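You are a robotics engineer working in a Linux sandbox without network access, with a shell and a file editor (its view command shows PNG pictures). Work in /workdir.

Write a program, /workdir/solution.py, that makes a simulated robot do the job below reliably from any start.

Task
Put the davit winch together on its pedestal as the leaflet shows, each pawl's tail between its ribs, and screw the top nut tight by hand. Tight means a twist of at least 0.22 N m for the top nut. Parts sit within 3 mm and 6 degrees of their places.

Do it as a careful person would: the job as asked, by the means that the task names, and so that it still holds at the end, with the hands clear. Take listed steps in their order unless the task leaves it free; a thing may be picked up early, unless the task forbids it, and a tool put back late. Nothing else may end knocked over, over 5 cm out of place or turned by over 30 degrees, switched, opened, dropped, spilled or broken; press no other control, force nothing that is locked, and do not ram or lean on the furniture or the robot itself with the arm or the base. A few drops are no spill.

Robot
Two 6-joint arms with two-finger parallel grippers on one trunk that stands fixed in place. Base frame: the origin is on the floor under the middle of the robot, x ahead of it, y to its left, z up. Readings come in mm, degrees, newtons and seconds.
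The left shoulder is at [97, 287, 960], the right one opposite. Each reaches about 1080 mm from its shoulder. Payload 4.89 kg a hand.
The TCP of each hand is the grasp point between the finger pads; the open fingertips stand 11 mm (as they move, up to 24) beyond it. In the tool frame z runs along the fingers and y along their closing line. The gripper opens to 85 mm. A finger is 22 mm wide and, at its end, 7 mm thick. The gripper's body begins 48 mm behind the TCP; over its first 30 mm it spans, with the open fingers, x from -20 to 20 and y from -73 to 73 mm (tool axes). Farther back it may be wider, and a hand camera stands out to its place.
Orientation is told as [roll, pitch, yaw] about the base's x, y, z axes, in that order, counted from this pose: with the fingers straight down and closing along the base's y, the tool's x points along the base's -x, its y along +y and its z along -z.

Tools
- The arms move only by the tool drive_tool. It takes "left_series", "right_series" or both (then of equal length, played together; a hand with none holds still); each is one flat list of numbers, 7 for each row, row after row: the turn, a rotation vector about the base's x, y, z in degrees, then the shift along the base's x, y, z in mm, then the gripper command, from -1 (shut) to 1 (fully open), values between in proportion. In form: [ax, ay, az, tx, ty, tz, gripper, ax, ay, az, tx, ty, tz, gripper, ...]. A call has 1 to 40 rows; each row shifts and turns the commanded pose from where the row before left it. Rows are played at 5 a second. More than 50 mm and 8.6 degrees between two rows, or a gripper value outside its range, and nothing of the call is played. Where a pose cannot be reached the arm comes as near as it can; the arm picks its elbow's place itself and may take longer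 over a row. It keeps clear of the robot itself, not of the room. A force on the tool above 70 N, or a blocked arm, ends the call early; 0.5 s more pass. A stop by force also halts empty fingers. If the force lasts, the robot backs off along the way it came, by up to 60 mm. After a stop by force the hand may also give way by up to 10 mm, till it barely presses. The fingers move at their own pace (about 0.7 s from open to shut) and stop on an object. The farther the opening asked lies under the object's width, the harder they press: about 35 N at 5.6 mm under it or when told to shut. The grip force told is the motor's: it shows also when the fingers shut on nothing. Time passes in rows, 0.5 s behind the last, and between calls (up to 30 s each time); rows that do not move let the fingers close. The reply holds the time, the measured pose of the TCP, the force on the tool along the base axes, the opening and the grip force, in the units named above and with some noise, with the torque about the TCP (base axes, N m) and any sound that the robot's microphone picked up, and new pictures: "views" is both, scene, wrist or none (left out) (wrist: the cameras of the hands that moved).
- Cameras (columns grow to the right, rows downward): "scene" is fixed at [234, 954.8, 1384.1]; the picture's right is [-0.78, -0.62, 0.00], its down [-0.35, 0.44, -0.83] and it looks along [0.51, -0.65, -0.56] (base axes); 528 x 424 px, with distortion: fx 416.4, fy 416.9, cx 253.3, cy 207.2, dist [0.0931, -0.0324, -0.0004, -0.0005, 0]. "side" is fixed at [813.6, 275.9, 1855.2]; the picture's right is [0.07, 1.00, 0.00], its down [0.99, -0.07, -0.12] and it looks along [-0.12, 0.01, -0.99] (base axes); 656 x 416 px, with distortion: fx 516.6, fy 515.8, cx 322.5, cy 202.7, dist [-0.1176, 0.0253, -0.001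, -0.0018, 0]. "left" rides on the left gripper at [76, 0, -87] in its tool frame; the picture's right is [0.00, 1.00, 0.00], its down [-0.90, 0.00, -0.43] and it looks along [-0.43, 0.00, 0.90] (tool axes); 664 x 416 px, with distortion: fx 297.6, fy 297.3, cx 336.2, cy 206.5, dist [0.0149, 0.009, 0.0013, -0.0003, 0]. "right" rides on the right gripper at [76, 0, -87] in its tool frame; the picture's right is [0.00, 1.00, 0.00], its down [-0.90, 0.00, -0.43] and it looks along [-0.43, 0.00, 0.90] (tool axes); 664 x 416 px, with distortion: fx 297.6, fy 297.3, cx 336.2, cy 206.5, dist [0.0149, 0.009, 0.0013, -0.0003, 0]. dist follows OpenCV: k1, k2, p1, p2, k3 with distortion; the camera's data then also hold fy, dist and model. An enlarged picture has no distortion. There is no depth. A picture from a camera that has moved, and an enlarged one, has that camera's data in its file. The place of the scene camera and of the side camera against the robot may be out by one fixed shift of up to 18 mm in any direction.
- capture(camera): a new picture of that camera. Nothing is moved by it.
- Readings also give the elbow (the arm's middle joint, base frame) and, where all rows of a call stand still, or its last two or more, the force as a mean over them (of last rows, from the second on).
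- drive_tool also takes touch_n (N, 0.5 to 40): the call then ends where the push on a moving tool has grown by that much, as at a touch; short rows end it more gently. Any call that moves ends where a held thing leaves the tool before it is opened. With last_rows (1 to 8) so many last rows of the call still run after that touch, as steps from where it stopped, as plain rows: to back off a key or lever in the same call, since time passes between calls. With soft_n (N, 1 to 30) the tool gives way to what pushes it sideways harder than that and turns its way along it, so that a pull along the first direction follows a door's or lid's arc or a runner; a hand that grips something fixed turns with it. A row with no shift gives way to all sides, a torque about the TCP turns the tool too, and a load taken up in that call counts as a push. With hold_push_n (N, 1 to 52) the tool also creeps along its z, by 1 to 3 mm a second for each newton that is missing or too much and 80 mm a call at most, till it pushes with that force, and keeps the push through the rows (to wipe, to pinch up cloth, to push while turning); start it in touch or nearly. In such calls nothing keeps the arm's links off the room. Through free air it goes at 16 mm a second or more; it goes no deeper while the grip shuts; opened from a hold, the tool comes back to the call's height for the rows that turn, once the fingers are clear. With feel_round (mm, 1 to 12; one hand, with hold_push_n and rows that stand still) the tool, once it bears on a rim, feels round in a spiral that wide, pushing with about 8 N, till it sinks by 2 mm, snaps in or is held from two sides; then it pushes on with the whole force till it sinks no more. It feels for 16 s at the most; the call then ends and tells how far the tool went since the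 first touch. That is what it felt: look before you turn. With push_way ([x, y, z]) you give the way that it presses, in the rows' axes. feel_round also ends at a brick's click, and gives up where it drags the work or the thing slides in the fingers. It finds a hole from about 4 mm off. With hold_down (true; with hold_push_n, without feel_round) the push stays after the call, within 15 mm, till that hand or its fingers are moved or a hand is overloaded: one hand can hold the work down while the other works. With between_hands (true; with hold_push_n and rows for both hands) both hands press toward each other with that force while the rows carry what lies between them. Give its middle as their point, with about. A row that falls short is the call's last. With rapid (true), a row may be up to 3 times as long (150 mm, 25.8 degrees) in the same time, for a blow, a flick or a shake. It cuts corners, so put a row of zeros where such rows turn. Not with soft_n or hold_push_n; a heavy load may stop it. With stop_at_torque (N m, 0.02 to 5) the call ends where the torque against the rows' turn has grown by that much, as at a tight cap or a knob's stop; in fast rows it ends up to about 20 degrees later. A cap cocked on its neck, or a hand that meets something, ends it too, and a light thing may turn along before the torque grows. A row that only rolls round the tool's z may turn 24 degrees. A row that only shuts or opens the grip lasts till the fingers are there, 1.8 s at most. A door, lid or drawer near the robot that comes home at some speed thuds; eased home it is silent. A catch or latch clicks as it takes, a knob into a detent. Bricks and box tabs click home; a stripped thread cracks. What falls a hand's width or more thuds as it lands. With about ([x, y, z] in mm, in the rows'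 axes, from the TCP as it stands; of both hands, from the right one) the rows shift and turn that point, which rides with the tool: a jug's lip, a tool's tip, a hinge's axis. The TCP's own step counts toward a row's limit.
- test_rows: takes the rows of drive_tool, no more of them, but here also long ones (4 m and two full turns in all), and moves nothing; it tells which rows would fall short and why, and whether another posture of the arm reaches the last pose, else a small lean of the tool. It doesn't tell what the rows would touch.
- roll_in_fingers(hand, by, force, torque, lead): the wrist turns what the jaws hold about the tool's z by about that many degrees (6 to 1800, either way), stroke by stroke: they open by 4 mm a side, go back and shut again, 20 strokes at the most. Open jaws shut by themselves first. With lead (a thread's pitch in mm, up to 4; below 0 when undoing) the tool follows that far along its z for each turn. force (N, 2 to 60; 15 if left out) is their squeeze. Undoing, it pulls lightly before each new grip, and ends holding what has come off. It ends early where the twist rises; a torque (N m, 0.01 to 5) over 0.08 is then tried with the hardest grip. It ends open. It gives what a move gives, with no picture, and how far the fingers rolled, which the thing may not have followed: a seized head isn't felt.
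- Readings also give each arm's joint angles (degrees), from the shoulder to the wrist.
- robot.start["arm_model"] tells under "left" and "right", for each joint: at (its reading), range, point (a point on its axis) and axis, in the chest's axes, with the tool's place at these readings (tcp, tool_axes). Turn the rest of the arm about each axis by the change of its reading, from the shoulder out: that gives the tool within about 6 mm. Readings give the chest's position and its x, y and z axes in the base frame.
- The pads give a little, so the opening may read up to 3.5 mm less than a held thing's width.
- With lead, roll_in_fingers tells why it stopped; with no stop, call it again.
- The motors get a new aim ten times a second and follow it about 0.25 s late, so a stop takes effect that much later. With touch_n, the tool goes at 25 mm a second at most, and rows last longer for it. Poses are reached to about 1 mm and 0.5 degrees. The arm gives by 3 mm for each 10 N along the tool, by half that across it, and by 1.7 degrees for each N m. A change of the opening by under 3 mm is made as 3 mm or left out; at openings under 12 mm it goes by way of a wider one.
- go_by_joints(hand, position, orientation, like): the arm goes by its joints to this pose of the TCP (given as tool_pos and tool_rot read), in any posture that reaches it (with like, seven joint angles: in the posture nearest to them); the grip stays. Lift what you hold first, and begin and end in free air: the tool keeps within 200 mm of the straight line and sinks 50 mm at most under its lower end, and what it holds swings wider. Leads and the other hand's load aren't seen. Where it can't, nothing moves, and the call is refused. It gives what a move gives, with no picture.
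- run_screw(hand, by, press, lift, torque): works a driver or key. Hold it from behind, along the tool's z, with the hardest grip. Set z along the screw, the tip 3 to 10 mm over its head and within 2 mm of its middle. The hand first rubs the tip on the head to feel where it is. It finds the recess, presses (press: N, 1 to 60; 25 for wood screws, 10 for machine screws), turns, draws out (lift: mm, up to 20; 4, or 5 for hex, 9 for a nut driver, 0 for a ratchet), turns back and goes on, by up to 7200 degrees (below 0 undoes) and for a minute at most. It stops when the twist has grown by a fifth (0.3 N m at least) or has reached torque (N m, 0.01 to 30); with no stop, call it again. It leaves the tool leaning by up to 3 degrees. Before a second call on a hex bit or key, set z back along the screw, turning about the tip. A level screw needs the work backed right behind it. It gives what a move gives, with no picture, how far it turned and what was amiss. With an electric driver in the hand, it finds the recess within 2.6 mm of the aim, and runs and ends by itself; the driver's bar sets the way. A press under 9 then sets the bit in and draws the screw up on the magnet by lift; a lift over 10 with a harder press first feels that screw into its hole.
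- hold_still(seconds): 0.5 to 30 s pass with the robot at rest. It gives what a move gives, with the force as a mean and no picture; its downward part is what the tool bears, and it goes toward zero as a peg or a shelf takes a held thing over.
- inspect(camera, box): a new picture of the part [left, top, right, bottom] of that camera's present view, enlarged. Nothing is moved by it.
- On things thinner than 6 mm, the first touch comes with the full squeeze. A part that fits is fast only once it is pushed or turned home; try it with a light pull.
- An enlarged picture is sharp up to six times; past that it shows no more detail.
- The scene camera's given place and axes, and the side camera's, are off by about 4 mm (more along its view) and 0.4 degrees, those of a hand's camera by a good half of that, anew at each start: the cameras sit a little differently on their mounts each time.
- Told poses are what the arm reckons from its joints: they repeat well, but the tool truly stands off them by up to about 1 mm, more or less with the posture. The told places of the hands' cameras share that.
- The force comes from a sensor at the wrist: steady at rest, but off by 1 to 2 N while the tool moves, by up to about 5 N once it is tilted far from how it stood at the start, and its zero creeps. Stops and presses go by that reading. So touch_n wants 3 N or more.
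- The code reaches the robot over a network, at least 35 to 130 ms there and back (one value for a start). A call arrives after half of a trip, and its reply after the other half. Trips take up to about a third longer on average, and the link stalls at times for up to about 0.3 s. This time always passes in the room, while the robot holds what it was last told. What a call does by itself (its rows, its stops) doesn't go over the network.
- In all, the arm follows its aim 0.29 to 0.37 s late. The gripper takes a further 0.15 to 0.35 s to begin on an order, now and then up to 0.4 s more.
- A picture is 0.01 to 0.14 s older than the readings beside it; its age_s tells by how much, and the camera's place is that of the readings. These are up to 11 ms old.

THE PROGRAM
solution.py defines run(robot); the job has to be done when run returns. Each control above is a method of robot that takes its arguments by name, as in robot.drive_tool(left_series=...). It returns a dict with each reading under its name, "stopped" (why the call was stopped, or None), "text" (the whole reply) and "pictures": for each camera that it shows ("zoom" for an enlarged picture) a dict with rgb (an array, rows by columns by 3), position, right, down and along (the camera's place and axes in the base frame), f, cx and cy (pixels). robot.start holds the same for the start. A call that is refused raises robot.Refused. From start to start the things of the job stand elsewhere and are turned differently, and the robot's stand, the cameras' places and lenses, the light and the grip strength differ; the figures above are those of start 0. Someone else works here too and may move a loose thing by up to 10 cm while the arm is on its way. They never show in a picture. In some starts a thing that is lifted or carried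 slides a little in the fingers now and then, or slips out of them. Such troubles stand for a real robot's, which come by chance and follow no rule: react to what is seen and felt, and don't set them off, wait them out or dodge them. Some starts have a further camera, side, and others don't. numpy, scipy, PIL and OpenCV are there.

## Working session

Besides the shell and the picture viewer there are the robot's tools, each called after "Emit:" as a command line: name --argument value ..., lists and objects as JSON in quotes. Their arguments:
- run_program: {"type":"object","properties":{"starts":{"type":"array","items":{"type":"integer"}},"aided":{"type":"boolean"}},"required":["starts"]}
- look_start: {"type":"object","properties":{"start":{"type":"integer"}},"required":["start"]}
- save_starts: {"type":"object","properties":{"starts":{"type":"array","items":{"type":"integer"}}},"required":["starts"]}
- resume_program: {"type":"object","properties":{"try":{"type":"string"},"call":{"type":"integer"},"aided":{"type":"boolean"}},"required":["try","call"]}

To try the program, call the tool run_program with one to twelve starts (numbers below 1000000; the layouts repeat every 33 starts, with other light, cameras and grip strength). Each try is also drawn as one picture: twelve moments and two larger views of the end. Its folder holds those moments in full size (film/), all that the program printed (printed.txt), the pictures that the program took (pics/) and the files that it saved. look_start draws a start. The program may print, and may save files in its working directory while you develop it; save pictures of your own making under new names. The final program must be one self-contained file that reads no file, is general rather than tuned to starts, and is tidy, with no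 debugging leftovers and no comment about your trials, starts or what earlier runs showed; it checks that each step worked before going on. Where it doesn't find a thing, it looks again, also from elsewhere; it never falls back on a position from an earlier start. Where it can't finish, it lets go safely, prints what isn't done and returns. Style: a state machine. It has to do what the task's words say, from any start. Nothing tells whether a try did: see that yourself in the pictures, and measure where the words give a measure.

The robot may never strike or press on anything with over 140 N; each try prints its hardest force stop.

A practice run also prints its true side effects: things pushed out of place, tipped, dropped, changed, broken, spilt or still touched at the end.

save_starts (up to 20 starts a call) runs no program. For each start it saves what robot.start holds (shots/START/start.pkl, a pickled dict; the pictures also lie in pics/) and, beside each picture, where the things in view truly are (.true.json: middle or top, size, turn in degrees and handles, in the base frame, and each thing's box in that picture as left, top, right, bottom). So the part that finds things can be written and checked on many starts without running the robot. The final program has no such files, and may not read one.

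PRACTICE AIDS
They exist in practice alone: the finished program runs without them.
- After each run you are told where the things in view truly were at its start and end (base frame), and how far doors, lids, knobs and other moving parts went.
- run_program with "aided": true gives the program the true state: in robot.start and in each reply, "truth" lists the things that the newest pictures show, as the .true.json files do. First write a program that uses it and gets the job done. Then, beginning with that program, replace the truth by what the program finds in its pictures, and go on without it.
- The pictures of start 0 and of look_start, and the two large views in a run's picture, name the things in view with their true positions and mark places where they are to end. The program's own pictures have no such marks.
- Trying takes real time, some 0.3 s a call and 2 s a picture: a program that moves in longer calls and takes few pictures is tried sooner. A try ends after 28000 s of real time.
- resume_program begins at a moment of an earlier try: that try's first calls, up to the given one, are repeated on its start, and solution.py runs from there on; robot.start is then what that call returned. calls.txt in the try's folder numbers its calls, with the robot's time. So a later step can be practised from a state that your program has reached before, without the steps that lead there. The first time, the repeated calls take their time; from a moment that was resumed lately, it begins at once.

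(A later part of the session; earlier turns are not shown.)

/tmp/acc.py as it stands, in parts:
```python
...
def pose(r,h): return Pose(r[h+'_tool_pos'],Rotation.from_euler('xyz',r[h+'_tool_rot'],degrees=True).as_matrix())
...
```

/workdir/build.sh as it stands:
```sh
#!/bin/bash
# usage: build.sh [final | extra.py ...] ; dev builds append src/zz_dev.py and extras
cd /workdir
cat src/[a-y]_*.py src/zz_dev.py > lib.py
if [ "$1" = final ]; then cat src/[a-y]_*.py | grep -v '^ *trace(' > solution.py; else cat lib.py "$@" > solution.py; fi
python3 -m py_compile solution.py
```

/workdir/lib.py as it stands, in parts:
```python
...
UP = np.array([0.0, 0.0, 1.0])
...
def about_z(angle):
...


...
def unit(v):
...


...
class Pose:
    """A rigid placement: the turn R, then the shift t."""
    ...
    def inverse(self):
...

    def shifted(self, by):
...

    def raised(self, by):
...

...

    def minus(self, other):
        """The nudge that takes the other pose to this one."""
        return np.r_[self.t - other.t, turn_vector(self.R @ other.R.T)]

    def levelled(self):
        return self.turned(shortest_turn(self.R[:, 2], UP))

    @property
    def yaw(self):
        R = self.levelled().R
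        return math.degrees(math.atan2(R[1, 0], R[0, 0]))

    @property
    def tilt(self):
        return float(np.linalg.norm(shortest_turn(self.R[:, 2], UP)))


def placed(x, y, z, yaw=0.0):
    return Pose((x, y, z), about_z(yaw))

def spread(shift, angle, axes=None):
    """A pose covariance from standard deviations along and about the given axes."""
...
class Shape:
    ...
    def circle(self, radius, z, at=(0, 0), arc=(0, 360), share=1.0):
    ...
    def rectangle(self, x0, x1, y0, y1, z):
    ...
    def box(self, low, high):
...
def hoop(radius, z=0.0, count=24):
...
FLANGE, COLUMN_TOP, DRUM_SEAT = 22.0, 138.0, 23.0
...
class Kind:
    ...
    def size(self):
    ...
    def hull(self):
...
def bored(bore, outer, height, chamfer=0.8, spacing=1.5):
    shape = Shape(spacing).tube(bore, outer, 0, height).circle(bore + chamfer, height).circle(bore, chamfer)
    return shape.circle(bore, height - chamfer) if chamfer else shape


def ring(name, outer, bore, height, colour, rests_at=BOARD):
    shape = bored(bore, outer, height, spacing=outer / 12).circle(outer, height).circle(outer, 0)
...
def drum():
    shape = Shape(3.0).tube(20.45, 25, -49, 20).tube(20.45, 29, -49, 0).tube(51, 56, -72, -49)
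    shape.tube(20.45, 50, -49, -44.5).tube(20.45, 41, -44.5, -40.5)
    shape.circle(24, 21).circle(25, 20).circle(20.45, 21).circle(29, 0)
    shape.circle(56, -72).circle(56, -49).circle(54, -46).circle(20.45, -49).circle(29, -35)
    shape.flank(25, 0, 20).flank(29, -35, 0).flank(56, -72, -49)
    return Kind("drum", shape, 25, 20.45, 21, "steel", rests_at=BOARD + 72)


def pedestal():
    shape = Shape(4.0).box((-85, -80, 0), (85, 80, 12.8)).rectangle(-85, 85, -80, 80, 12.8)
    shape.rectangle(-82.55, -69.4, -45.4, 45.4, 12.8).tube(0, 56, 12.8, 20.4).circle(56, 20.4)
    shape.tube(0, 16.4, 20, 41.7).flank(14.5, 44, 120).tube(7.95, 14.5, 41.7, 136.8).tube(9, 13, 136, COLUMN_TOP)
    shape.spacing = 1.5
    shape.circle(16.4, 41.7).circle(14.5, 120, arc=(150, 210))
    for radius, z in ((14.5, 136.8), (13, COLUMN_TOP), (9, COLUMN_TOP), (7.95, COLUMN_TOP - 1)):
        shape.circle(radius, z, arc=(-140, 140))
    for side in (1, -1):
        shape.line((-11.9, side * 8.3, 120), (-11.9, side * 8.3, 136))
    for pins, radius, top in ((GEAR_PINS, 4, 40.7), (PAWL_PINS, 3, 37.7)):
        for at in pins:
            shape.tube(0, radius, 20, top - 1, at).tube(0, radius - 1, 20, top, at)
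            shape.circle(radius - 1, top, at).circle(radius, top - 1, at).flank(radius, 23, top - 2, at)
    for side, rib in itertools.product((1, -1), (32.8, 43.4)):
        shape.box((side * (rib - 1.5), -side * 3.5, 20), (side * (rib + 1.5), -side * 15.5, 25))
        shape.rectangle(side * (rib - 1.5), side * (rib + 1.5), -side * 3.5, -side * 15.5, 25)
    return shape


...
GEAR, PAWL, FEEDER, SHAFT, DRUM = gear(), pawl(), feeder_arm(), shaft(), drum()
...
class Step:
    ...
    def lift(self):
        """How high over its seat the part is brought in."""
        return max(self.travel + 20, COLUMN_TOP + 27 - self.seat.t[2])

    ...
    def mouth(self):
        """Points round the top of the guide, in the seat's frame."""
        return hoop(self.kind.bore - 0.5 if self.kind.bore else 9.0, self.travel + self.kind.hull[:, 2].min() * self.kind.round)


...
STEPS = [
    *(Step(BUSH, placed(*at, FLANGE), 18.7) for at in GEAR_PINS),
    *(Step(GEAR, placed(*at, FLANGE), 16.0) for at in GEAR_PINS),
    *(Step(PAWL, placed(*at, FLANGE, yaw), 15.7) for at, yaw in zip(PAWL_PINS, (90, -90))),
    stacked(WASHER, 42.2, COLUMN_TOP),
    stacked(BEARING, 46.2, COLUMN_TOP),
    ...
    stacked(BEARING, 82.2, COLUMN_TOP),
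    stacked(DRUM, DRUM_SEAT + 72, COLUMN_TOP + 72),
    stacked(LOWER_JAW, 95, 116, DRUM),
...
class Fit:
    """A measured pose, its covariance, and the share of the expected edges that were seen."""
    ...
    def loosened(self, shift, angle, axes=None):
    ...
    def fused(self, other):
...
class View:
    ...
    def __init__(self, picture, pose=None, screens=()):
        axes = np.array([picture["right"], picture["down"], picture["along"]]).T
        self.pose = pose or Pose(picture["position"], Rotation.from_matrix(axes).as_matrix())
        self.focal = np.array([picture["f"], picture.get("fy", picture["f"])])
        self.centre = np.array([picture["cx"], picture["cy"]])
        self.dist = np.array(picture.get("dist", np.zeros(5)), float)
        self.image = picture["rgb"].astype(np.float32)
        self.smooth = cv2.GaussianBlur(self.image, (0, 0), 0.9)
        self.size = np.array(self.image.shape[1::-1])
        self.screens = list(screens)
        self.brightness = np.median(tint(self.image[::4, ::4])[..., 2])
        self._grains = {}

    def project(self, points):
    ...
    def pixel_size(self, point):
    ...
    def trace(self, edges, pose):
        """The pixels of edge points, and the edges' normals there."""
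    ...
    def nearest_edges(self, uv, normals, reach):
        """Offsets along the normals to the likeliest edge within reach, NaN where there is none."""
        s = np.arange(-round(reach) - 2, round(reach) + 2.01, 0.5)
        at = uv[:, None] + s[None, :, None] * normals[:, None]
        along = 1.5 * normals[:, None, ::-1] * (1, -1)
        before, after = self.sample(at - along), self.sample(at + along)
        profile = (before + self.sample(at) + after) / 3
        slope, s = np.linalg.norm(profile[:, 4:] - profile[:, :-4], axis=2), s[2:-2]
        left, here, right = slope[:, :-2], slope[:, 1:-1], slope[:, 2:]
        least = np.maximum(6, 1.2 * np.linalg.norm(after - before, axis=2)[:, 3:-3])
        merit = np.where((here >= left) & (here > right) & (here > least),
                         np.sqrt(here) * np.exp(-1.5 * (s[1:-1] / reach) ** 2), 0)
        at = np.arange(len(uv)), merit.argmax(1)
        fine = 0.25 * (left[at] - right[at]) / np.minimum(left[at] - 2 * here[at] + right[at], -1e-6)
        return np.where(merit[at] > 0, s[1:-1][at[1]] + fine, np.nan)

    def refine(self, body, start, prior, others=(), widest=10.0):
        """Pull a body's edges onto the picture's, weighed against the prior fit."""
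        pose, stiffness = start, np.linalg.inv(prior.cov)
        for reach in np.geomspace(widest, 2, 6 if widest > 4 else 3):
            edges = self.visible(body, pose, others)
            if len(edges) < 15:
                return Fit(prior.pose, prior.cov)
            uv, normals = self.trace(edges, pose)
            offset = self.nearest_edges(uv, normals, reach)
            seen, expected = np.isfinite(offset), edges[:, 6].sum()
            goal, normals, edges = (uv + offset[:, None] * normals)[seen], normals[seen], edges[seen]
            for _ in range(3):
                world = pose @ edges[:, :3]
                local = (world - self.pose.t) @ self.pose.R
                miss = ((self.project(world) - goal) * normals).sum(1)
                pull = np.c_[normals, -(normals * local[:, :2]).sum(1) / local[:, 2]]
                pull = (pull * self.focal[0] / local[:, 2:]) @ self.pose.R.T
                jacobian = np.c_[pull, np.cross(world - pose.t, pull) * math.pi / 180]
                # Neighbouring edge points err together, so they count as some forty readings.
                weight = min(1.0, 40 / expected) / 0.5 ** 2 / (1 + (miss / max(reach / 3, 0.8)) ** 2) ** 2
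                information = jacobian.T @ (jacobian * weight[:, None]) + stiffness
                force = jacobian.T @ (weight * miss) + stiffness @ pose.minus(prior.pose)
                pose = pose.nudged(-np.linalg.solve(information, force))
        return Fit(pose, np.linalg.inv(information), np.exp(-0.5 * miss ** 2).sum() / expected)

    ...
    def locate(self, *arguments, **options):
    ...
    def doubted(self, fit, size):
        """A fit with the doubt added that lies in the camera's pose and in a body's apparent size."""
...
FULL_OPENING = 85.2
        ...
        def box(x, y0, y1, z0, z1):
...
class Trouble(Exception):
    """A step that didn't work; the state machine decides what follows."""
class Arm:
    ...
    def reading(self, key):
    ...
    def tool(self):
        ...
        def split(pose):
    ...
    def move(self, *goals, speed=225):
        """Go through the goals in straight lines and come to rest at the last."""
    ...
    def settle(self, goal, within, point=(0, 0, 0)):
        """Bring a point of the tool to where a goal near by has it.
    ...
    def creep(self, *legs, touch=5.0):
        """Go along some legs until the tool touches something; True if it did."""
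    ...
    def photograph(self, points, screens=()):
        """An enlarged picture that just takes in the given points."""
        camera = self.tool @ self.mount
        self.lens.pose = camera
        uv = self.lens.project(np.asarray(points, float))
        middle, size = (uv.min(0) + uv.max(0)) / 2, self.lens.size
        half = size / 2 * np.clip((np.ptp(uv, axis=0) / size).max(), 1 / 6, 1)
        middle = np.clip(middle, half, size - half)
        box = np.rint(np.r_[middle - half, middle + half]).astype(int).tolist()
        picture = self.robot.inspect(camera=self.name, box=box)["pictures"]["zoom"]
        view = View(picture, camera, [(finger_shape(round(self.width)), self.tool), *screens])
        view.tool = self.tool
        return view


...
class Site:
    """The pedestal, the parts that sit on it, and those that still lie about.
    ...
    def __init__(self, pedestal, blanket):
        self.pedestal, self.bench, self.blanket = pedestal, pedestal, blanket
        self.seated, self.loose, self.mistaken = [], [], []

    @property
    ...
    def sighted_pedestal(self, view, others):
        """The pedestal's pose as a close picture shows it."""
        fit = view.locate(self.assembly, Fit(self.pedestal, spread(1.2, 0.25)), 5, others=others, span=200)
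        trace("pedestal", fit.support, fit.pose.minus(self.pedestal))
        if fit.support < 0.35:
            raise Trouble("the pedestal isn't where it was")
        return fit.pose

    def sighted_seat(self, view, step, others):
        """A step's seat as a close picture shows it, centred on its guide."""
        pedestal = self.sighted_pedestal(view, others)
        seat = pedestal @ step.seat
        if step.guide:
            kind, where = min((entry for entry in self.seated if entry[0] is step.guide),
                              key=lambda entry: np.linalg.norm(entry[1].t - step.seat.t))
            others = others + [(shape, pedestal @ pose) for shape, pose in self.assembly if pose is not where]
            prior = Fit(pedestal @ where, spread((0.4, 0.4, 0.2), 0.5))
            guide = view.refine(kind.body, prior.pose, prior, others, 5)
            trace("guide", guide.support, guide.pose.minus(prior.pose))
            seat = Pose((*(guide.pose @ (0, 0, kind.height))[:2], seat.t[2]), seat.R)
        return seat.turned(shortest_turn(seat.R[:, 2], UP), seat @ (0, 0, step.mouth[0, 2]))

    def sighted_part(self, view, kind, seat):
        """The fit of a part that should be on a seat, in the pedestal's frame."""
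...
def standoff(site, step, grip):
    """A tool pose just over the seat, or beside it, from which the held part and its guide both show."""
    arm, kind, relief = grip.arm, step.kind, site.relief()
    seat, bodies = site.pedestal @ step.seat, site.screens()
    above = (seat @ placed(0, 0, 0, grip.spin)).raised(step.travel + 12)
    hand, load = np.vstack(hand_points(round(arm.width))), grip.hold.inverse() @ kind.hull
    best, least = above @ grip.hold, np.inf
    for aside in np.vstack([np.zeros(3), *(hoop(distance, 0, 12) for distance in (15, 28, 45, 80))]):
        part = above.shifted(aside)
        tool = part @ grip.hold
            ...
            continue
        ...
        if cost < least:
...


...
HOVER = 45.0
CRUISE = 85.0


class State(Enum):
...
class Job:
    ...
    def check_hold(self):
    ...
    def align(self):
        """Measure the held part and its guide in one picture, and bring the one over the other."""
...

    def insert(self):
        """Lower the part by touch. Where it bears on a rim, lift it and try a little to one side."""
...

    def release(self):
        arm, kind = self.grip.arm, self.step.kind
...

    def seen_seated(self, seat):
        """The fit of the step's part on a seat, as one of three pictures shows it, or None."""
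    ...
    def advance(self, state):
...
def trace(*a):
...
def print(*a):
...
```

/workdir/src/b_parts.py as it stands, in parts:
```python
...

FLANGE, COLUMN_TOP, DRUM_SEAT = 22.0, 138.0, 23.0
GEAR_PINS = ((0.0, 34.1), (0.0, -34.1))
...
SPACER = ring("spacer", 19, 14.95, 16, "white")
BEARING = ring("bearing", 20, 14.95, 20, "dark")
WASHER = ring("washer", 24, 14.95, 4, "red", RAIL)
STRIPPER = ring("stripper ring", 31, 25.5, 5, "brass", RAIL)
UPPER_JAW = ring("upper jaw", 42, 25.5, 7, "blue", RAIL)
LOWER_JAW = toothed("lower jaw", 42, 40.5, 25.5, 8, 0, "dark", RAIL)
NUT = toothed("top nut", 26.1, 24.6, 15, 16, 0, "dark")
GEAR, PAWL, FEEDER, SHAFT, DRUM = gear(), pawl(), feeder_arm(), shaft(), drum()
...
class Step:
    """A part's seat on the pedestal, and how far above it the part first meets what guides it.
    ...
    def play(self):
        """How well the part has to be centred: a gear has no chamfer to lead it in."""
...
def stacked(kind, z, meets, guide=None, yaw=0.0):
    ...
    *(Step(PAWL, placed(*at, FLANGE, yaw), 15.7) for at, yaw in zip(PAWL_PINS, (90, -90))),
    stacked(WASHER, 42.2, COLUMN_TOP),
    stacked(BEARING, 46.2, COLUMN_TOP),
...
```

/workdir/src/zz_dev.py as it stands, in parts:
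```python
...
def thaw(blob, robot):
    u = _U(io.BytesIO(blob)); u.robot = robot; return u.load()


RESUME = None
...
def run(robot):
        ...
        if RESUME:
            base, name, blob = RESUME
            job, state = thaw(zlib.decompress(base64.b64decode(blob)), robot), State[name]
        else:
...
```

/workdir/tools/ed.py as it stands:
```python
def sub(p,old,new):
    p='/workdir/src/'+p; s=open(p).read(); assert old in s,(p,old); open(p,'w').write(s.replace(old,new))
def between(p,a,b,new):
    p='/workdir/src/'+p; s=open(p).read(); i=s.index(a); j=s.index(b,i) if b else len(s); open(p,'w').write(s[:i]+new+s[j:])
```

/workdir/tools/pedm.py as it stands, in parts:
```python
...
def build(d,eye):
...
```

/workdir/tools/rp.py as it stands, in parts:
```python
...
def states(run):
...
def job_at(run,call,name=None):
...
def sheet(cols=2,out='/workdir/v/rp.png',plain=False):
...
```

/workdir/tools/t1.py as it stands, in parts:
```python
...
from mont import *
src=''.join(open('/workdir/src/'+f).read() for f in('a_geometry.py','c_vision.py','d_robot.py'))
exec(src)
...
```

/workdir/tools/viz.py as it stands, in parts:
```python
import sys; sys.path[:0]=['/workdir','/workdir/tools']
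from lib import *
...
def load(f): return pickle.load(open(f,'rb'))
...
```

View /workdir/v/d.png

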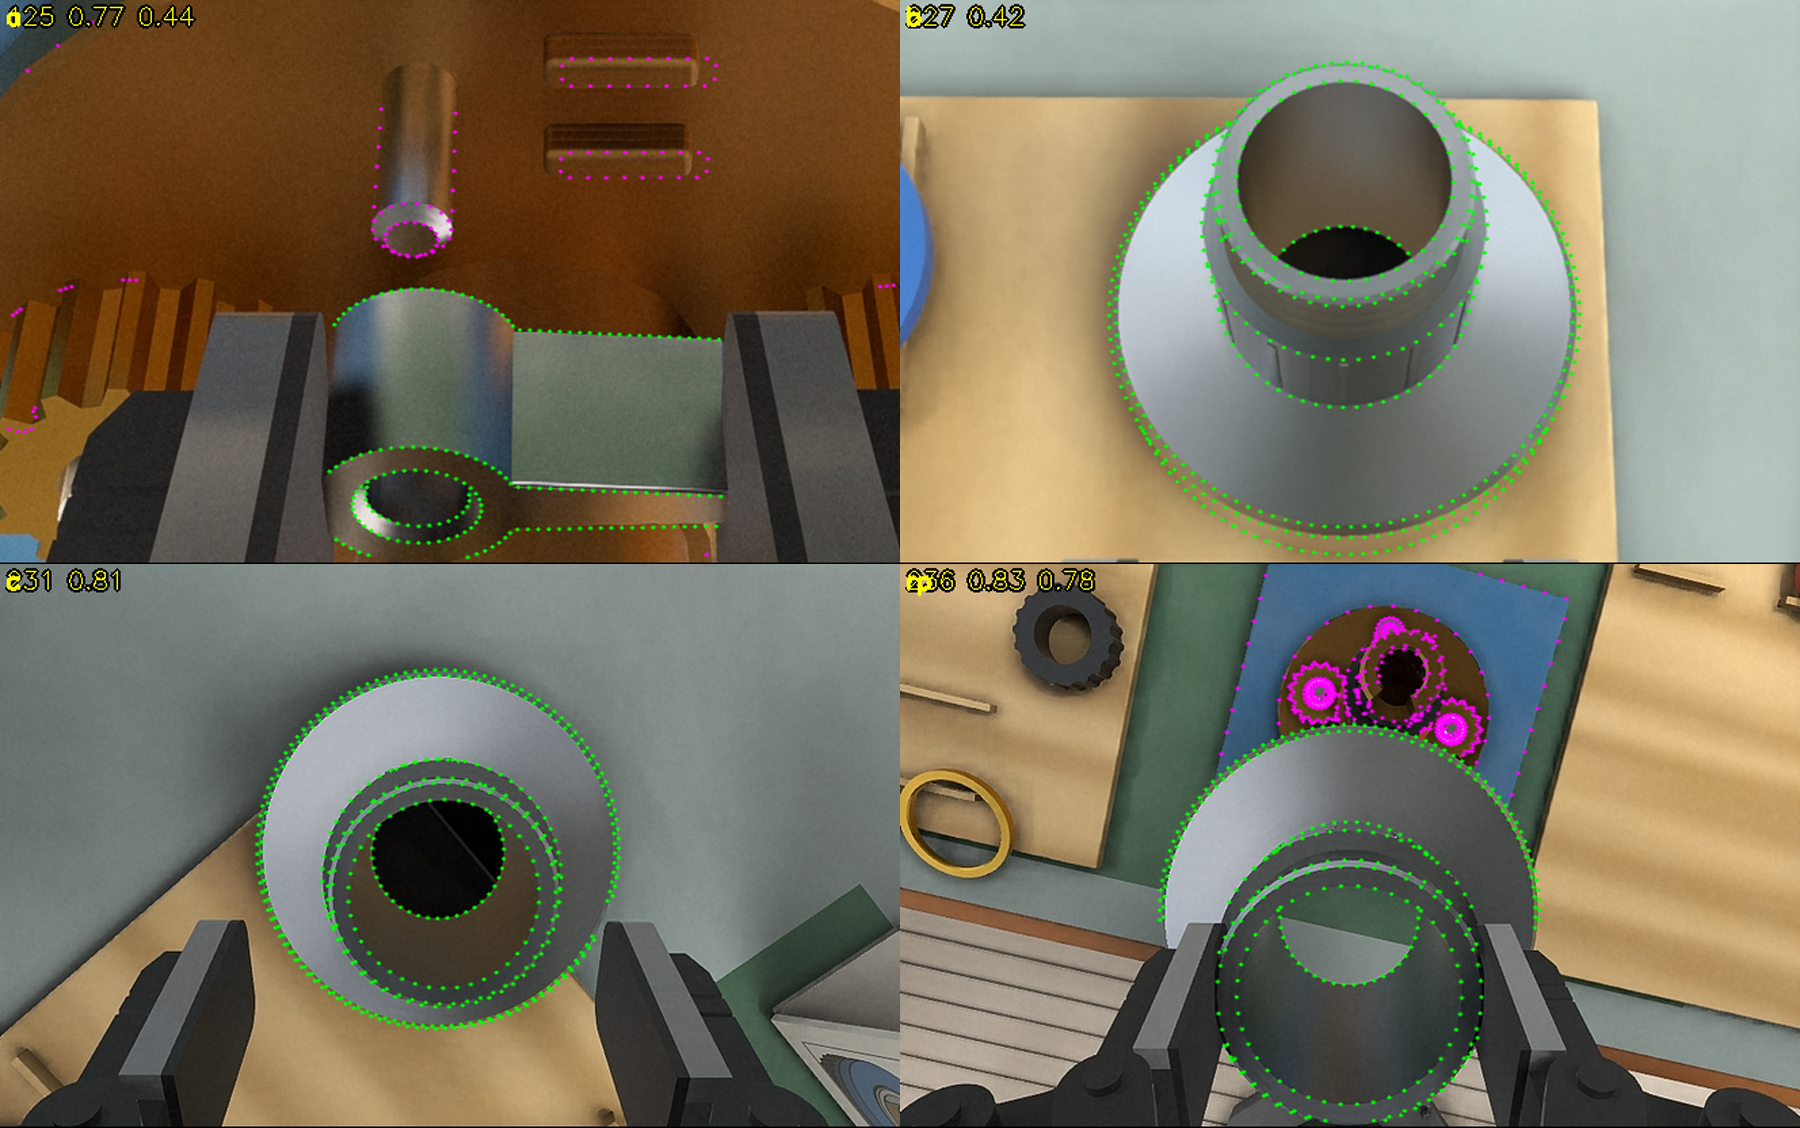

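```bash
cd /workdir
cat > /tmp/e.py <<'EOF'
import sys; sys.path.insert(0,'/workdir/tools')
from ed import *
between('b_parts.py','        shape.box((side * (rib - 1.5)','    return shape\n\n\ndef bench','''        x, y = side * (rib + np.array([-1.2, 1.2])), -side * np.array([2.1, 14.1])
        shape.box((x[0], y[0], 20), (x[1], y[1], 24.8)).rectangle(*x, *y, 24.8)
''')
sub('b_parts.py','''    shape.circle(56, -72).circle(56, -49).circle(54, -46).circle(20.45, -49).circle(29, -35)
''','''    shape.circle(56, -72, share=0.5).circle(56, -49).circle(54, -46).circle(20.45, -48).circle(29, -35)
''')
sub('b_parts.py','DRUM_SEAT + 72, COLUMN_TOP + 72)','DRUM_SEAT + 72, 151.2)')
sub('b_parts.py','''        return max(self.travel + 20, COLUMN_TOP + 27 - self.seat.t[2])''','''        return max(self.clear + 20, COLUMN_TOP + 27 - self.seat.t[2])''')
sub('b_parts.py','''    @property
    def lift(self):''','''    @property
    def clear(self):
        """How high over its seat the part is free to move sideways."""
        return COLUMN_TOP - DRUM_SEAT if self.kind is DRUM else self.travel

    @property
    def push(self):
        """The force that may be used where it binds; a thin ring would swing in the fingers."""
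        return 30 if self.kind.height > 10 else 10

    @property
    def lift(self):''')
sub('b_parts.py','''        return hoop(self.kind.bore - 0.5 if self.kind.bore else 9.0, self.travel + self.kind.hull[:, 2].min() * self.kind.round)''',
'''        radius = 9.0 if self.kind is SHAFT else 14.0 if self.kind is DRUM else self.kind.bore - 0.5
        return hoop(radius, self.clear + self.kind.hull[:, 2].min() * self.kind.round)''')
sub('f_plan.py','raised(step.travel + 12)','raised(step.clear + 12)')
sub('g_job.py','raised(step.travel + 12)','raised(step.clear + 12)')
# vision tolerance
sub('c_vision.py','''        self._grains = {}
''','''        self.noise = np.median(np.linalg.norm(self.smooth[::4, 2::4][:, :-1] - self.smooth[::4, ::4][:, :(self.size[0] + 1) // 4 - 1], axis=2))
        self._grains = {}
''')
sub('c_vision.py','''np.linalg.norm(self.smooth[::4, 2::4][:, :-1] - self.smooth[::4, ::4][:, :(self.size[0] + 1) // 4 - 1], axis=2))''','''np.linalg.norm(self.smooth[2::4] - self.smooth[:-2:4], axis=2))''')
sub('c_vision.py','least = np.maximum(6, 1.2','least = np.maximum(np.clip(2 * self.noise, 3, 6), 1.2')
sub('c_vision.py','''        for reach in np.geomspace(widest, 2, 6 if widest > 4 else 3):''','''        # The models are good to about 0.15 mm, which in a close picture is more than a pixel.
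        scatter = math.hypot(1.0, 0.15 / self.pixel_size(start.t))
        for reach in scatter * np.geomspace(widest / scatter ** 0.5, 2, 6 if widest > 4 else 3):''')
sub('c_vision.py','''weight = min(1.0, 40 / expected) / 0.5 ** 2 / (1 + (miss / max(reach / 3, 0.8)) ** 2) ** 2''','''weight = min(1.0, 40 / expected) / (0.6 * scatter) ** 2 / (1 + (miss / max(reach / 3, 0.8 * scatter)) ** 2) ** 2''')
sub('c_vision.py','np.exp(-0.5 * miss ** 2).sum() / expected','np.exp(-0.5 * (miss / scatter) ** 2).sum() / expected')
sub('d_robot.py','        view.tool = self.tool\n','        view.tool, view.hand = self.tool, self.name\n')
sub('e_site.py','''        self.seated, self.loose, self.mistaken = [], [], []
''','''        self.seated, self.loose, self.mistaken, self.seen_by = [], [], [], {}
''')
between('e_site.py','''        """The pedestal's pose as a close picture shows it."""''','    def sighted_seat','''        """The pedestal's pose as a close picture shows it. Each arm reckons it a little differently."""
        known = self.seen_by.get(view.hand) or Fit(self.pedestal, spread(0.7, 0.15))
        fit = view.locate(self.assembly, known.loosened(0.35, 0.15), 4, others=others, span=200)
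        trace("pedestal", fit.support, fit.pose.minus(self.pedestal), fit.pose.minus(known.pose)[:3], "noise", view.noise)
        if fit.support < 0.3:
            raise Trouble("the pedestal isn't where it was")
        self.seen_by[view.hand] = known.fused(view.doubted(fit, 12)).loosened(0.05, 0.01)
        return fit.pose

''')
between('g_job.py','    def insert(self):','    def release(self):','''    def lower(self, home, mouth):
        """Lower the held part till it touches something, slowly at its guide's mouth; push it on if it binds there."""
        arm, start = self.grip.arm, self.grip.arm.tool
        height = start.t[2] - home.t[2]
        legs = ((mouth - 4, 5), (4, 25), (0 if self.grip.drop else -1.5, 6))
        arm.creep(*((start.raised(z - height), speed) for z, speed in legs if z < height), touch=4)
        trace("short", start.t - home.t, arm.tool.minus(home), arm.reading("wrist_force"), str(arm.reply["stopped"])[:20])
        height = arm.tool.t[2] - home.t[2]
        if HOME < height < mouth - 0.7:
            arm.creep((arm.tool.raised(-height - self.step.push / 2), 12), touch=self.step.push)
            trace("pressed", arm.tool.minus(home), arm.reading("wrist_force"), str(arm.reply["stopped"])[:20])
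        self.check_hold()

    def insert(self):
        """Lower the part by touch. Where it bears on a rim, lift it and try beside the lowest touch so far."""
        step, grip = self.step, self.grip
        arm, rest = grip.arm, grip.drop + step.thread
        home, mouth = (self.target @ grip.hold).raised(rest), step.travel - rest
        entering = grip.hold.inverse() @ (0, 0, step.kind.hull[:, 2].min() * step.kind.round)
        if step.clear > step.travel:
            arm.creep((home.raised(mouth + 8), 25))
        aim, lowest = (mouth + 3) * UP, np.inf * np.ones(3)
        for attempt in range(6):
            arm.settle(home.shifted(aim), step.play, entering)
            start = arm.tool.t - home.t
            self.lower(home, mouth)
            touch = arm.tool.t - home.t
            if touch[2] < HOME:
                return State.RELEASE
            lowest, slide = min(lowest, touch, key=lambda point: point[2]), (touch - start) * (1, 1, 0)
            way = unit(slide) if lowest is touch and np.linalg.norm(slide) > 0.4 else about_z(137 * attempt)[:, 0]
            aim = np.r_[(lowest + 0.8 * way)[:2], touch[2] + 3]
        raise Trouble(f"the {step.kind.name} didn't go home")

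''')
sub('g_job.py','CRUISE = 85.0\n','CRUISE = 85.0\nHOME = 2.7\n')
EOF
python3 /tmp/e.py; ./build.sh; cat > tools/each.py <<'EOF'
# usage: each.py RUN STATE[,STATE] [kindfilter] : replay each occurrence of the states, print traces
from rp import *
import lib
run=sys.argv[1]; seen={}
for e in states(run):
    if e[2] in sys.argv[2].split(',') and (len(sys.argv)<4 or (e[3]<len(STEPS) and any(k in STEPS[e[3]].kind.name for k in sys.argv[3].split(',')))):
        job,st,r=job_at(run,e[0],e[2])
        if not hasattr(job.site,'seen_by'): job.site.seen_by=seen
        print(e[0],e[2],job.step.kind.name)
        try: job.advance(st)
        except Diverged as d: pass
sheet(3)
EOF
cd tools; python3 each.py 023_start5 ALIGN | cut -c1-120; python3 each.py 023_start3 INSPECT drum;  python3 each.py 023_start5 INSPECT drum
```

```text
51 ALIGN bush
      held 0.83 [ 0.7  -0.36 -0.94  0.03  0.11  0.01] [0.07 0.12 0.42 0.2  0.29 3.  ]
      pedestal 0.91 [-0.08  0.06  0.66  0.03  0.01  0.01] [-0.08  0.06  0.66] noise 2.17
      seat [-0.08  0.05  0.67  0.    0.    0.01]
70 ALIGN bush
      held 0.90 [ 0.43 -0.33 -0.51  0.09 -0.06  0.03] [0.07 0.11 0.38 0.21 0.28 3.  ]
      pedestal 0.95 [-0.1  -0.31  0.67 -0.04 -0.05  0.02] [-0.02 -0.36  0.42] noise 2.16
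      seat [-0.12 -0.29  0.69  0.   -0.    0.02]
88 ALIGN gear
      held 0.90 [ 0.42 -0.98 -0.43 -0.34 -0.07  0.22] [0.08 0.13 0.3  0.32 0.38 0.19]
      pedestal 0.79 [ 0.02 -0.26  0.77 -0.11 -0.04 -0.02] [ 0.11 -0.14  0.42] noise 2.28
      seat [ 0.01 -0.18  0.7   0.   -0.   -0.02]
105 ALIGN gear
      held 0.88 [ 0.76 -1.   -0.4  -0.24 -0.37  0.16] [0.07 0.13 0.3  0.33 0.36 0.18]
      pedestal 0.85 [-0.29 -0.03  0.67  0.11  0.    0.05] [-0.23  0.15  0.23] noise 2.26
      seat [-0.26 -0.1   0.61  0.   -0.    0.05]
123 ALIGN pawl
      held 0.88 [ 0.24  0.17 -0.53  0.07 -0.37  0.44] [0.36 0.1  0.25 0.47 0.34 0.73]
      pedestal 0.56 [-0.01 -0.16  0.58  0.02  0.01  0.04] [ 0.11 -0.03  0.11] noise 2.28
      seat [ 0.01 -0.2   0.58  0.    0.    0.04]
151 ALIGN pawl
      held 0.86 [ 0.14 -0.   -0.08 -0.52  0.77 -1.42] [0.37 0.1  0.25 0.48 0.35 0.79]
      pedestal 0.49 [ 0.04 -0.18  0.68  0.06  0.03  0.  ] [ 0.14 -0.05  0.12] noise 2.37
      seat [ 0.06 -0.23  0.68  0.    0.    0.  ]
180 ALIGN pawl
      held 0.85 [ 0.02 -0.    0.02  0.09  0.37  0.14] [0.37 0.1  0.25 0.48 0.35 0.8 ]
      pedestal 0.53 [ 0.03 -0.2   0.69  0.04  0.04  0.02] [ 0.12 -0.05  0.06] noise 2.33
      seat [ 0.06 -0.24  0.71  0.    0.    0.02]
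210 ALIGN pawl
      held 0.93 [ 0.18  0.13 -0.77 -0.06 -0.27  0.16] [0.26 0.1  0.42 0.44 0.31 0.37]
      pedestal 0.89 [-0.37 -0.1   0.56 -0.   -0.1   0.01] [-0.3   0.06 -0.11] noise 2.20
      seat [-0.44 -0.09  0.62  0.   -0.    0.01]
228 ALIGN washer
      held 0.87 [ 0.02  0.05 -0.16  0.45  0.03  0.37] [0.03 0.04 0.17 1.33 1.35 3.  ]
      pedestal 0.69 [-0.53 -0.27  0.27  0.03 -0.01 -0.03] [-0.39 -0.13 -0.4 ] noise 2.42
      seat [-0.55 -0.35  0.27  0.   -0.   -0.03]
245 ALIGN bearing
      held 0.88 [-0.35 -0.22 -0.26 -0.16  0.35 -0.09] [0.06 0.06 0.15 0.21 0.21 3.  ]
      pedestal 0.62 [-0.59 -0.3   0.42 -0.05 -0.02  0.  ] [-0.35 -0.13 -0.27] noise 2.39
      seat [-0.64 -0.18  0.42  0.   -0.    0.  ]
263 ALIGN spacer
      held 0.92 [ 0.21 -0.85  0.13 -0.07  0.06 -0.04] [0.06 0.06 0.15 0.26 0.26 3.  ]
      pedestal 0.62 [-0.42  0.18  0.4   0.02  0.01  0.09] [-0.11  0.37 -0.32] noise 2.50
      seat [-0.4   0.14  0.4   0.    0.    0.09]
280 ALIGN bearing
      held 0.73 [ 0.25 -0.73  0.24  0.11 -0.2   0.04] [0.1  0.09 0.22 0.27 0.27 3.  ]
      pedestal 0.61 [-0.18  0.22  0.5  -0.03  0.03  0.03] [ 0.15  0.34 -0.23] noise 2.65
      seat [-0.11  0.29  0.5   0.    0.    0.03]
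224 INSPECT drum
      ((0.83 [-1.32 -1.48  1.82] 0.27) (0.83 [-1.32 -1.48  1.82] 0.27))
230 INSPECT drum
      ((0.64 [-0.19 -0.2   0.17] 0.54) (0.64 [-0.19 -0.2   0.17] 0.54))
238 INSPECT drum
      ()
INSPECT: the drum isn't where it was
289 INSPECT drum
      ((0.72 [-1.15  0.58  0.71] 0.25) (0.72 [-1.15  0.58  0.71] 0.25))
294 INSPECT drum
      ((0.72 [-0.77  0.48  2.32] 0.25) (0.72 [-0.77  0.48  2.32] 0.25))
302 INSPECT drum
      ()
INSPECT: the drum isn't where it was
```

```bash
cd /workdir; cat > tools/resume.py <<'EOF'
# usage: resume.py RUN:CALL[:STATE] ... -> writes /tmp/resume.py (append with ./build.sh /tmp/resume.py)
import sys,pickle,zlib,base64
def entries(path):
    f=open(path,'rb')
    while True:
        try: yield pickle.load(f)
        except Exception: return
out=[]
for spec in sys.argv[1:]:
    run,call,*name=spec.split(':')
    hit=next(e for e in entries(f'/workdir/runs/{run}/states.pkl') if e[0]==int(call) and (not name or e[2]==name[0]))
    log=list(entries(f'/workdir/runs/{run}/log.pkl'))[:hit[1]+1]
    r=next(r for _,_,r in log[::-1] if not isinstance(r,str) and 'left_tool_pos' in r)
    print(hit[:4],r['t'])
    out.append((r['t'],(hit[0],hit[2],base64.b64encode(zlib.compress(hit[4])).decode())))
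open('/tmp/resume.py','w').write(f'\nRESUME = {out!r}\n')
EOF
python3 - <<'EOF'
import sys; sys.path.insert(0,'/workdir/tools')
from ed import *
sub('zz_dev.py','base, name, blob = RESUME\n','base, name, blob = min(RESUME, key=lambda e: abs(e[0] - robot.start.get("t", e[0])))[1]\n')
sub('zz_dev.py','''u.robot = robot; return u.load()''','''u.robot = robot; job = u.load()
    for fresh, old in ((Site(Pose(), 0), job.site),):
        for k, v in vars(fresh).items():
            if old is not None and not hasattr(old, k):
                setattr(old, k, v)
    return job''')
EOF
python3 tools/resume.py 023_start1:237 023_start3:227:RECOVER; ./build.sh /tmp/resume.py
```

```text
(237, 237, 'INSERT', 10) 555.2
(227, 227, 'RECOVER', 10) 541.9
```

Emit:
resume_program --try "023_start1" --call 237

```text
start 1: the program ran to its end; ended at 899 s after 171 calls; force stops 0; side effects: none; picture: runs/026_start1/film.png
truly, at the start (base frame, mm): winch pedestal middle [748.0, 137.0, 794.0], turned -92.0 degrees; gear bush middle [660.0, 5.0, 742.0], turned -90.0 degrees; winch gear middle [720.0, 5.0, 740.0], turned -90.0 degrees; winch pawl middle [660.0, -107.0, 740.0], turned -90.0 degrees; roller bearing middle [795.0, 0.0, 744.0], turned -90.0 degrees; thrust washer middle [873.0, 0.0, 743.0], turned -90.0 degrees; gear bush middle [660.0, -45.0, 742.0], turned -90.0 degrees; winch gear middle [720.0, -60.0, 740.0], turned -90.0 degrees; winch pawl middle [660.0, -177.0, 740.0], turned -90.0 degrees; roller bearing middle [795.0, -75.0, 744.0], turned -90.0 degrees; thrust washer middle [873.0, -80.0, 743.0], turned -90.0 degrees; bearing spacer middle [725.0, -127.0, 742.0], turned -90.0 degrees; winch drum middle [910.0, 489.0, 779.0],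 turned -14.0 degrees; lower jaw middle [855.0, 330.0, 745.0], turned -90.0 degrees; stripper ring middle [639.0, 352.0, 739.0], turned -66.0 degrees; upper jaw middle [674.0, 473.0, 743.0], turned -121.0 degrees
truly, at the end (base frame, mm): winch pedestal middle [748.0, 137.0, 794.0], turned -92.0 degrees; gear bush middle [747.0, 103.0, 755.0], turned -80.0 degrees; winch gear middle [749.0, 171.0, 753.0], turned -53.0 degrees; winch pawl middle [787.0, 137.0, 753.0], turned -92.0 degrees; roller bearing middle [748.0, 137.0, 817.0], turned -82.0 degrees; thrust washer middle [748.0, 137.0, 769.0], turned -109.0 degrees; gear bush middle [749.0, 171.0, 755.0], turned 75.0 degrees; winch gear middle [747.0, 103.0, 754.0], turned -85.0 degrees; winch pawl middle [710.0, 138.0, 753.0], turned 89.0 degrees; roller bearing middle [748.0, 137.0, 781.0], turned -79.0 degrees; thrust washer middle [748.0, 137.0, 844.0], turned -66.0 degrees; bearing spacer middle [748.0, 137.0, 799.0], turned -77.0 degrees; winch drum middle [748.0, 137.0, 795.0], turned -41.0 degrees; lower jaw middle [748.0, 137.0, 825.0], turned -105.0 degrees; stripper ring middle [749.0, 136.0, 831.0], turned -78.0 degrees; upper jaw middle [748.0, 137.0, 837.0], turned -152.0 degrees
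VERIFY: the top nut doesn't sit in its place
APPROACH: two pictures of the top nut disagree
GRASP: there is no way to grip the top nut
real time 434 cpu 22
```

```bash
cd /workdir; cat > tools/tr.sh <<'EOF'
#!/bin/bash
# usage: tr.sh RUN [from-pattern] : condensed trace
sed -n "/${2:-.}/,\$p" /workdir/runs/$1/trace.txt | grep -v "CHOOSE\|RELEASE\|APPROACH\|INSPECT [a-z]\|GRASP [a-z]\|INSERT [a-z]\|VERIFY [a-z]\|width\|^      ((\|      seat" | sed 's/stopped in row.*/stop/; s/ noise.*//; s/  */ /g' | cut -c1-120
EOF
chmod +x tools/tr.sh; tools/tr.sh $(ls runs | tail -1)
```

```text
 short [-0.29 -0.02 58.94] [-0.19 -0.02 17.74 0.13 -0.13 -0.07] (1.00 1.20 -6.20) stop
 pressed [ 0.31 -0.42 0.14 -0.12 -0.7 0.3 ] (-1.10 1.30 21.00) None
 pedestal 0.81 [ 0.07 -0.09 0.1 -0.01 -0.07 -0.06] [ 0.07 -0.09 0.1 ]
 sits 0.91 [-0.3 -0.34 0.64 -0.12 0.31 -2.48]
 left lean 10.00 cost 0.53 drop 0.00
 at [ 85.46 174.97 17.02] tilt 0.19
 left lean 10.00 cost 0.35 drop 0.00
 miss [-0.66 0.14 0.06 0.14 -0.39 0.27] (0.50 0.10 0.30) None
[254] t595 ALIGN lower jaw
 held 0.89 [ -0.61 0.59 -0.74 -0.47 -20.31 -0.22] [0.04 0.06 0.1 0.58 1.09 2.81]
 pedestal 0.72 [-0.18 -0.2 0.46 -0.01 -0.02 0.03] [-0.26 -0.12 0.42]
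 guide 0.86 [ 0.04 0.05 0.17 0.2 -0.32 -0. ]
[256] t598 ALIGN lower jaw
 held 0.87 [-0. -0.01 -0.11 0.04 0.16 0.03] [0.05 0.05 0.13 0.5 0.46 3. ]
 pedestal 0.76 [-0.27 -0.42 0.63 0. 0. 0.02] [-0.15 -0.26 0.32]
 guide 0.96 [-0.02 -0.09 0.26 -0.1 -0.18 0. ]
 short [-0.15 -0.04 23.92] [-0.15 0.06 1.62 0.12 -0.29 -0. ] (0.10 0.40 1.30) stop
 pedestal 0.76 [-0.1 -0.3 0.44 -0. -0.06 -0.06] [ 0.08 -0.06 0.04]
 sits 0.99 [-0.39 -0.05 0.44 0.2 -0.21 2.87]
 left lean 0.00 cost 1.33 drop 2.00
 at [-130.46 197.23 12.46] tilt 16.87
 left lean 0.00 cost 1.16 drop 2.00
 miss [-0.45 -0.11 0.65 -0.37 -0.02 0.11] (0.50 0.80 -0.30) None
[276] t634 ALIGN stripper ring
 held 0.94 [ 0.5 0.18 -0.09 -0.15 0.15 0. ] [0.11 0.04 0.16 0.19 0.21 3. ]
 pedestal 0.76 [-0.01 -0.12 0.51 -0.04 -0.04 -0.01] [0.14 0.14 0.11]
 guide 0.94 [ 0.28 -0.04 0.1 0.12 -0.31 0. ]
 short [-0.49 0.1 13.42] [ 0.21 -0.2 0.12 -0.17 0.11 0.1 ] (0.30 0.80 0.10) None
 pedestal 0.80 [-0.18 0.15 0.19 0.02 -0.09 0. ] [-0.06 0.37 -0.23]
 sits 0.97 [ 0.22 -0.54 1.19 -0.04 -0.07 -0.02]
 left lean 10.00 cost 0.64 drop 0.00
 at [-95.06 318.14 15.08] tilt 7.87
 left lean 10.00 cost 0.58 drop 0.00
 miss [-0.34 -0.01 -0.03 0.12 -0.14 0.17] (0.60 0.70 -0.80) None
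[297] t670 ALIGN upper jaw
 held 0.96 [ -1.15 -0.06 -0.93 1.76 -19.25 0.89] [0.06 0.05 0.11 0.89 0.76 2.83]
 pedestal 0.75 [ 0.03 -0.18 0.39 0.03 -0.01 -0. ] [ 0.17 -0.05 0.02]
 guide 0.97 [-0.06 -0.04 0.24 0.08 -0.26 -0. ]
[299] t674 ALIGN upper jaw
 held 0.92 [ 0.03 -0.03 0.01 0.12 -0.24 0.07] [0.04 0.04 0.14 0.42 0.43 3. ]
 pedestal 0.77 [ 0.18 -0.35 0.61 -0.06 -0.04 0.01] [ 0.3 -0.21 0.23]
 guide 0.96 [ 0.05 -0.07 0.24 -0.04 -0.28 0. ]
 short [ 0.38 -0.1 10.29] [0.28 0.1 1.19 0.12 0.16 0. ] (0.20 0.90 1.30) stop
 pedestal 0.82 [-0.22 0.05 0.21 -0.01 -0.04 -0.05] [-0.16 0.22 -0.18]
 sits 0.96 [-0.27 -0.16 1.16 -0.01 0.09 0.04]
 right lean 10.00 cost 1.38 drop 2.00
 at [ 102.81 -235.16 16.21] tilt 0.15
 right lean 10.00 cost 1.04 drop 2.00
 miss [0.02 0.1 0.5 0.2 0.14 0.06] (0.70 0.30 0.40) None
[318] t716 ALIGN washer
 held 0.75 [ 0.1 0.19 -0.06 0.14 -0.32 0.03] [0.19 0.07 0.36 0.51 0.55 3. ]
 pedestal 0.70 [-0. -0.44 0.1 0.01 -0.05 0. ] [-0. -0.44 0.1 ]
 short [-0.3 0.05 22.78] [ 0.1 0.35 0.18 0.17 0.24 -0.06] (0.90 0.40 -0.20) None
 pedestal 0.82 [-0.55 -0.6 -0.06 -0.01 -0.13 -0.04] [-0.54 -0.21 -0.12]
 sits 0.78 [-0.02 0.08 1.53 -0.13 0.06 0.02]
 right lean 20.00 cost 0.53 drop 0.00
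 at [ 94.46 -335.36 29.91] tilt 0.08
 right lean 20.00 cost 0.48 drop 0.00
 miss [ 0.42 -0.38 0.26 0.1 -0.08 0.24] (0.50 0.00 -0.40) None
[335] t747 ALIGN feeder arm
 held 0.76 [ 0.26 -0.33 -0.54 0.49 2.21 -1.34] [0.11 0.07 0.32 0.59 0.46 0.19]
 pedestal 0.70 [-0.47 -0.4 0.06 -0.07 -0.07 0.01] [-0.19 0.11 0.29]
 short [-0.19 -0.1 20.49] [ 0.41 -0.1 0.99 -0. 0.14 0.06] (0.90 -0.10 2.20) None
 pedestal 0.82 [-0.47 -0.3 -0.04 -0.01 -0.07 -0.02] [-0.12 0.18 0.12]
 sits 0.85 [ 0.22 -0.01 1.05 -0.17 -0. -0.08]
 right lean 20.00 cost 0.88 drop 2.00
 at [ -30.52 -350.3 59.07] tilt 0.14
 right lean 20.00 cost 0.83 drop 2.00
 miss [-0.38 -0.25 0.22 0.14 0.28 0.23] (1.00 0.40 -0.30) None
[352] t780 ALIGN shaft
 held 0.83 [ 0.18 -0.2 -0.4 -0.25 0.17 -0.09] [0.08 0.07 0.2 0.37 0.27 3. ]
 pedestal 0.76 [-0.38 -0.42 -0.31 -0.06 -0.07 -0.02] [-0.02 0.02 -0.11]
 short [ 0.34 -0.3 50.83] [ 0.64 -0.1 0.53 -0. 0.05 0. ] (0.90 0.90 -2.30) None
 pedestal 0.78 [-0.28 -0.75 -0.47 -0.02 -0.09 0.01] [ 0.09 -0.32 -0.27]
 sits 0.86 [ 0.31 0.14 0.32 0.3 0.19 -0.02]
 left lean 0.00 cost 0.71 drop 0.00
 at [-19.2 153.2 9.29] tilt 0.09
 left lean 0.00 cost 0.61 drop 0.00
 miss [-0.48 -0.13 1.34 -0.06 0.09 -0.01] (0.40 1.10 -0.20) None
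[370] t822 ALIGN top nut
 held 0.93 [ 0.42 -0.14 -0.4 0.14 -0.03 0. ] [0.16 0.07 0.19 0.25 0.24 3. ]
 pedestal 0.89 [-0.17 -0.11 0.22 0.01 -0.02 -0.03] [-0.09 0.02 -0.12]
 short [-0.15 -0.32 16.79] [ 0.25 -0.22 -1.01 -0.03 -0.13 0. ] (0.40 0.50 -0.60) None
 pedestal 0.89 [-0.31 -0.01 -0.05 0.02 -0.06 -0.02] [-0.21 0.12 -0.38]
 sits 1.00 [-0.39 -0.01 -5.99 0.12 0.08 1.72]
 pedestal 0.82 [ 0.29 0.3 0.09 -0.08 0.06 0.06] [ 0.43 0.41 -0.2 ]
 sits 0.68 [ 2.55 2.34 -4.95 2.91 -3.89 -0.09]
 pedestal 0.84 [-0.12 -0.15 0.05 0.08 0. 0.11] [-0.08 -0.11 -0.08]
 sits 0.98 [-0.02 -0.37 -5.85 -0.12 -0.08 3.23]
!! VERIFY: the top nut doesn't sit in its place
[390] t854 RECOVER top nut
[390] t854 SEARCH top nut
 right lean 0.00 cost 2.44 drop 0.00
[402] t882 RECOVER top nut
 left lean 0.00 cost 1.11 drop 0.00
 at [-247.98 -139.93 44.61] tilt 89.42
!! GRASP: there is no way to grip the top nut
[408] t899 RECOVER top nut
[408] t899 FINISH top nut
!! real time 434 cpu 22
```

```bash
cd /workdir
cat > /tmp/e.py <<'EOF'
import sys; sys.path.insert(0,'/workdir/tools')
from ed import *
sub('b_parts.py','22.0, 138.0, 23.0','22.0, 138.0, 24.0')
between('b_parts.py','    stacked(WASHER, 42.2',None,'''    stacked(WASHER, 42, COLUMN_TOP),
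    stacked(BEARING, 46, COLUMN_TOP),
    stacked(SPACER, 66, COLUMN_TOP),
    stacked(BEARING, 82, COLUMN_TOP),
    stacked(DRUM, DRUM_SEAT + 72, 152),
    stacked(LOWER_JAW, 96, 117, DRUM),
    stacked(STRIPPER, 104, 117, DRUM),
    stacked(UPPER_JAW, 109, 117, DRUM),
    stacked(WASHER, 117, COLUMN_TOP),
    stacked(FEEDER, 121, COLUMN_TOP, yaw=180),
    stacked(SHAFT, COLUMN_TOP, COLUMN_TOP + 50),
    Step(NUT, placed(0, 0, 127), 11, thread=5),
]

''')
sub('b_parts.py','''        return COLUMN_TOP - DRUM_SEAT if self.kind is DRUM else self.travel''','''        return {DRUM: COLUMN_TOP - DRUM_SEAT, NUT: self.travel + SHAFT.height}.get(self.kind, self.travel)''')
sub('b_parts.py','''        radius = 9.0 if self.kind is SHAFT else 14.0 if self.kind is DRUM else self.kind.bore - 0.5''','''        radius = {SHAFT: 9.0, DRUM: 14.0, NUT: 11.5}.get(self.kind, self.kind.bore - 0.5)''')
EOF
python3 /tmp/e.py; python3 tools/resume.py 026_start1:370; cat >> /tmp/resume.py <<'EOF'
def EXPERIMENT(job, robot):
    job.align(); job.insert()
    step, grip = job.step, job.grip
    arm = grip.arm
    home = job.target @ grip.hold
    def show(w): trace(w, arm.tool.minus(home), arm.reading("wrist_force"), arm.reading("moment"), arm.width, arm.reading("joint angles")[-1], str(arm.reply["stopped"])[:90])
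    show("start")
    g = arm.opening / FULL_OPENING * 2 - 1
    for k in range(3):
        arm.play([[0, 0, -12, 0, 0, 0, g]] * 3 + [[0] * 6 + [g]] * 3, stop_at_torque=0.15); show("turn")
    for k in range(3):
        arm.reply = robot.roll_in_fingers(hand=arm.name, by=360, force=20, torque=0.3, lead=2.0); show("roll")
        trace([l for l in arm.reply["text"].splitlines() if not l.startswith(("left_", "right_", "chest"))], [k for k in arm.reply if not k.startswith(("left_", "right_"))])
        view = arm.photograph(job.target @ hoop(40, 15))
        fit = job.site.sighted_part(view, NUT, job.target.raised(3)); trace("nut", fit.support, fit.pose.t)
        if arm.reply["stopped"]: break
    arm.opening = 62
    arm.move(arm.tool.raised(40), speed=50)
    job.seen_seated(step.seat)
EOF
./build.sh /tmp/resume.py
```

```text
(370, 133, 'ALIGN', 17) 821.9
```

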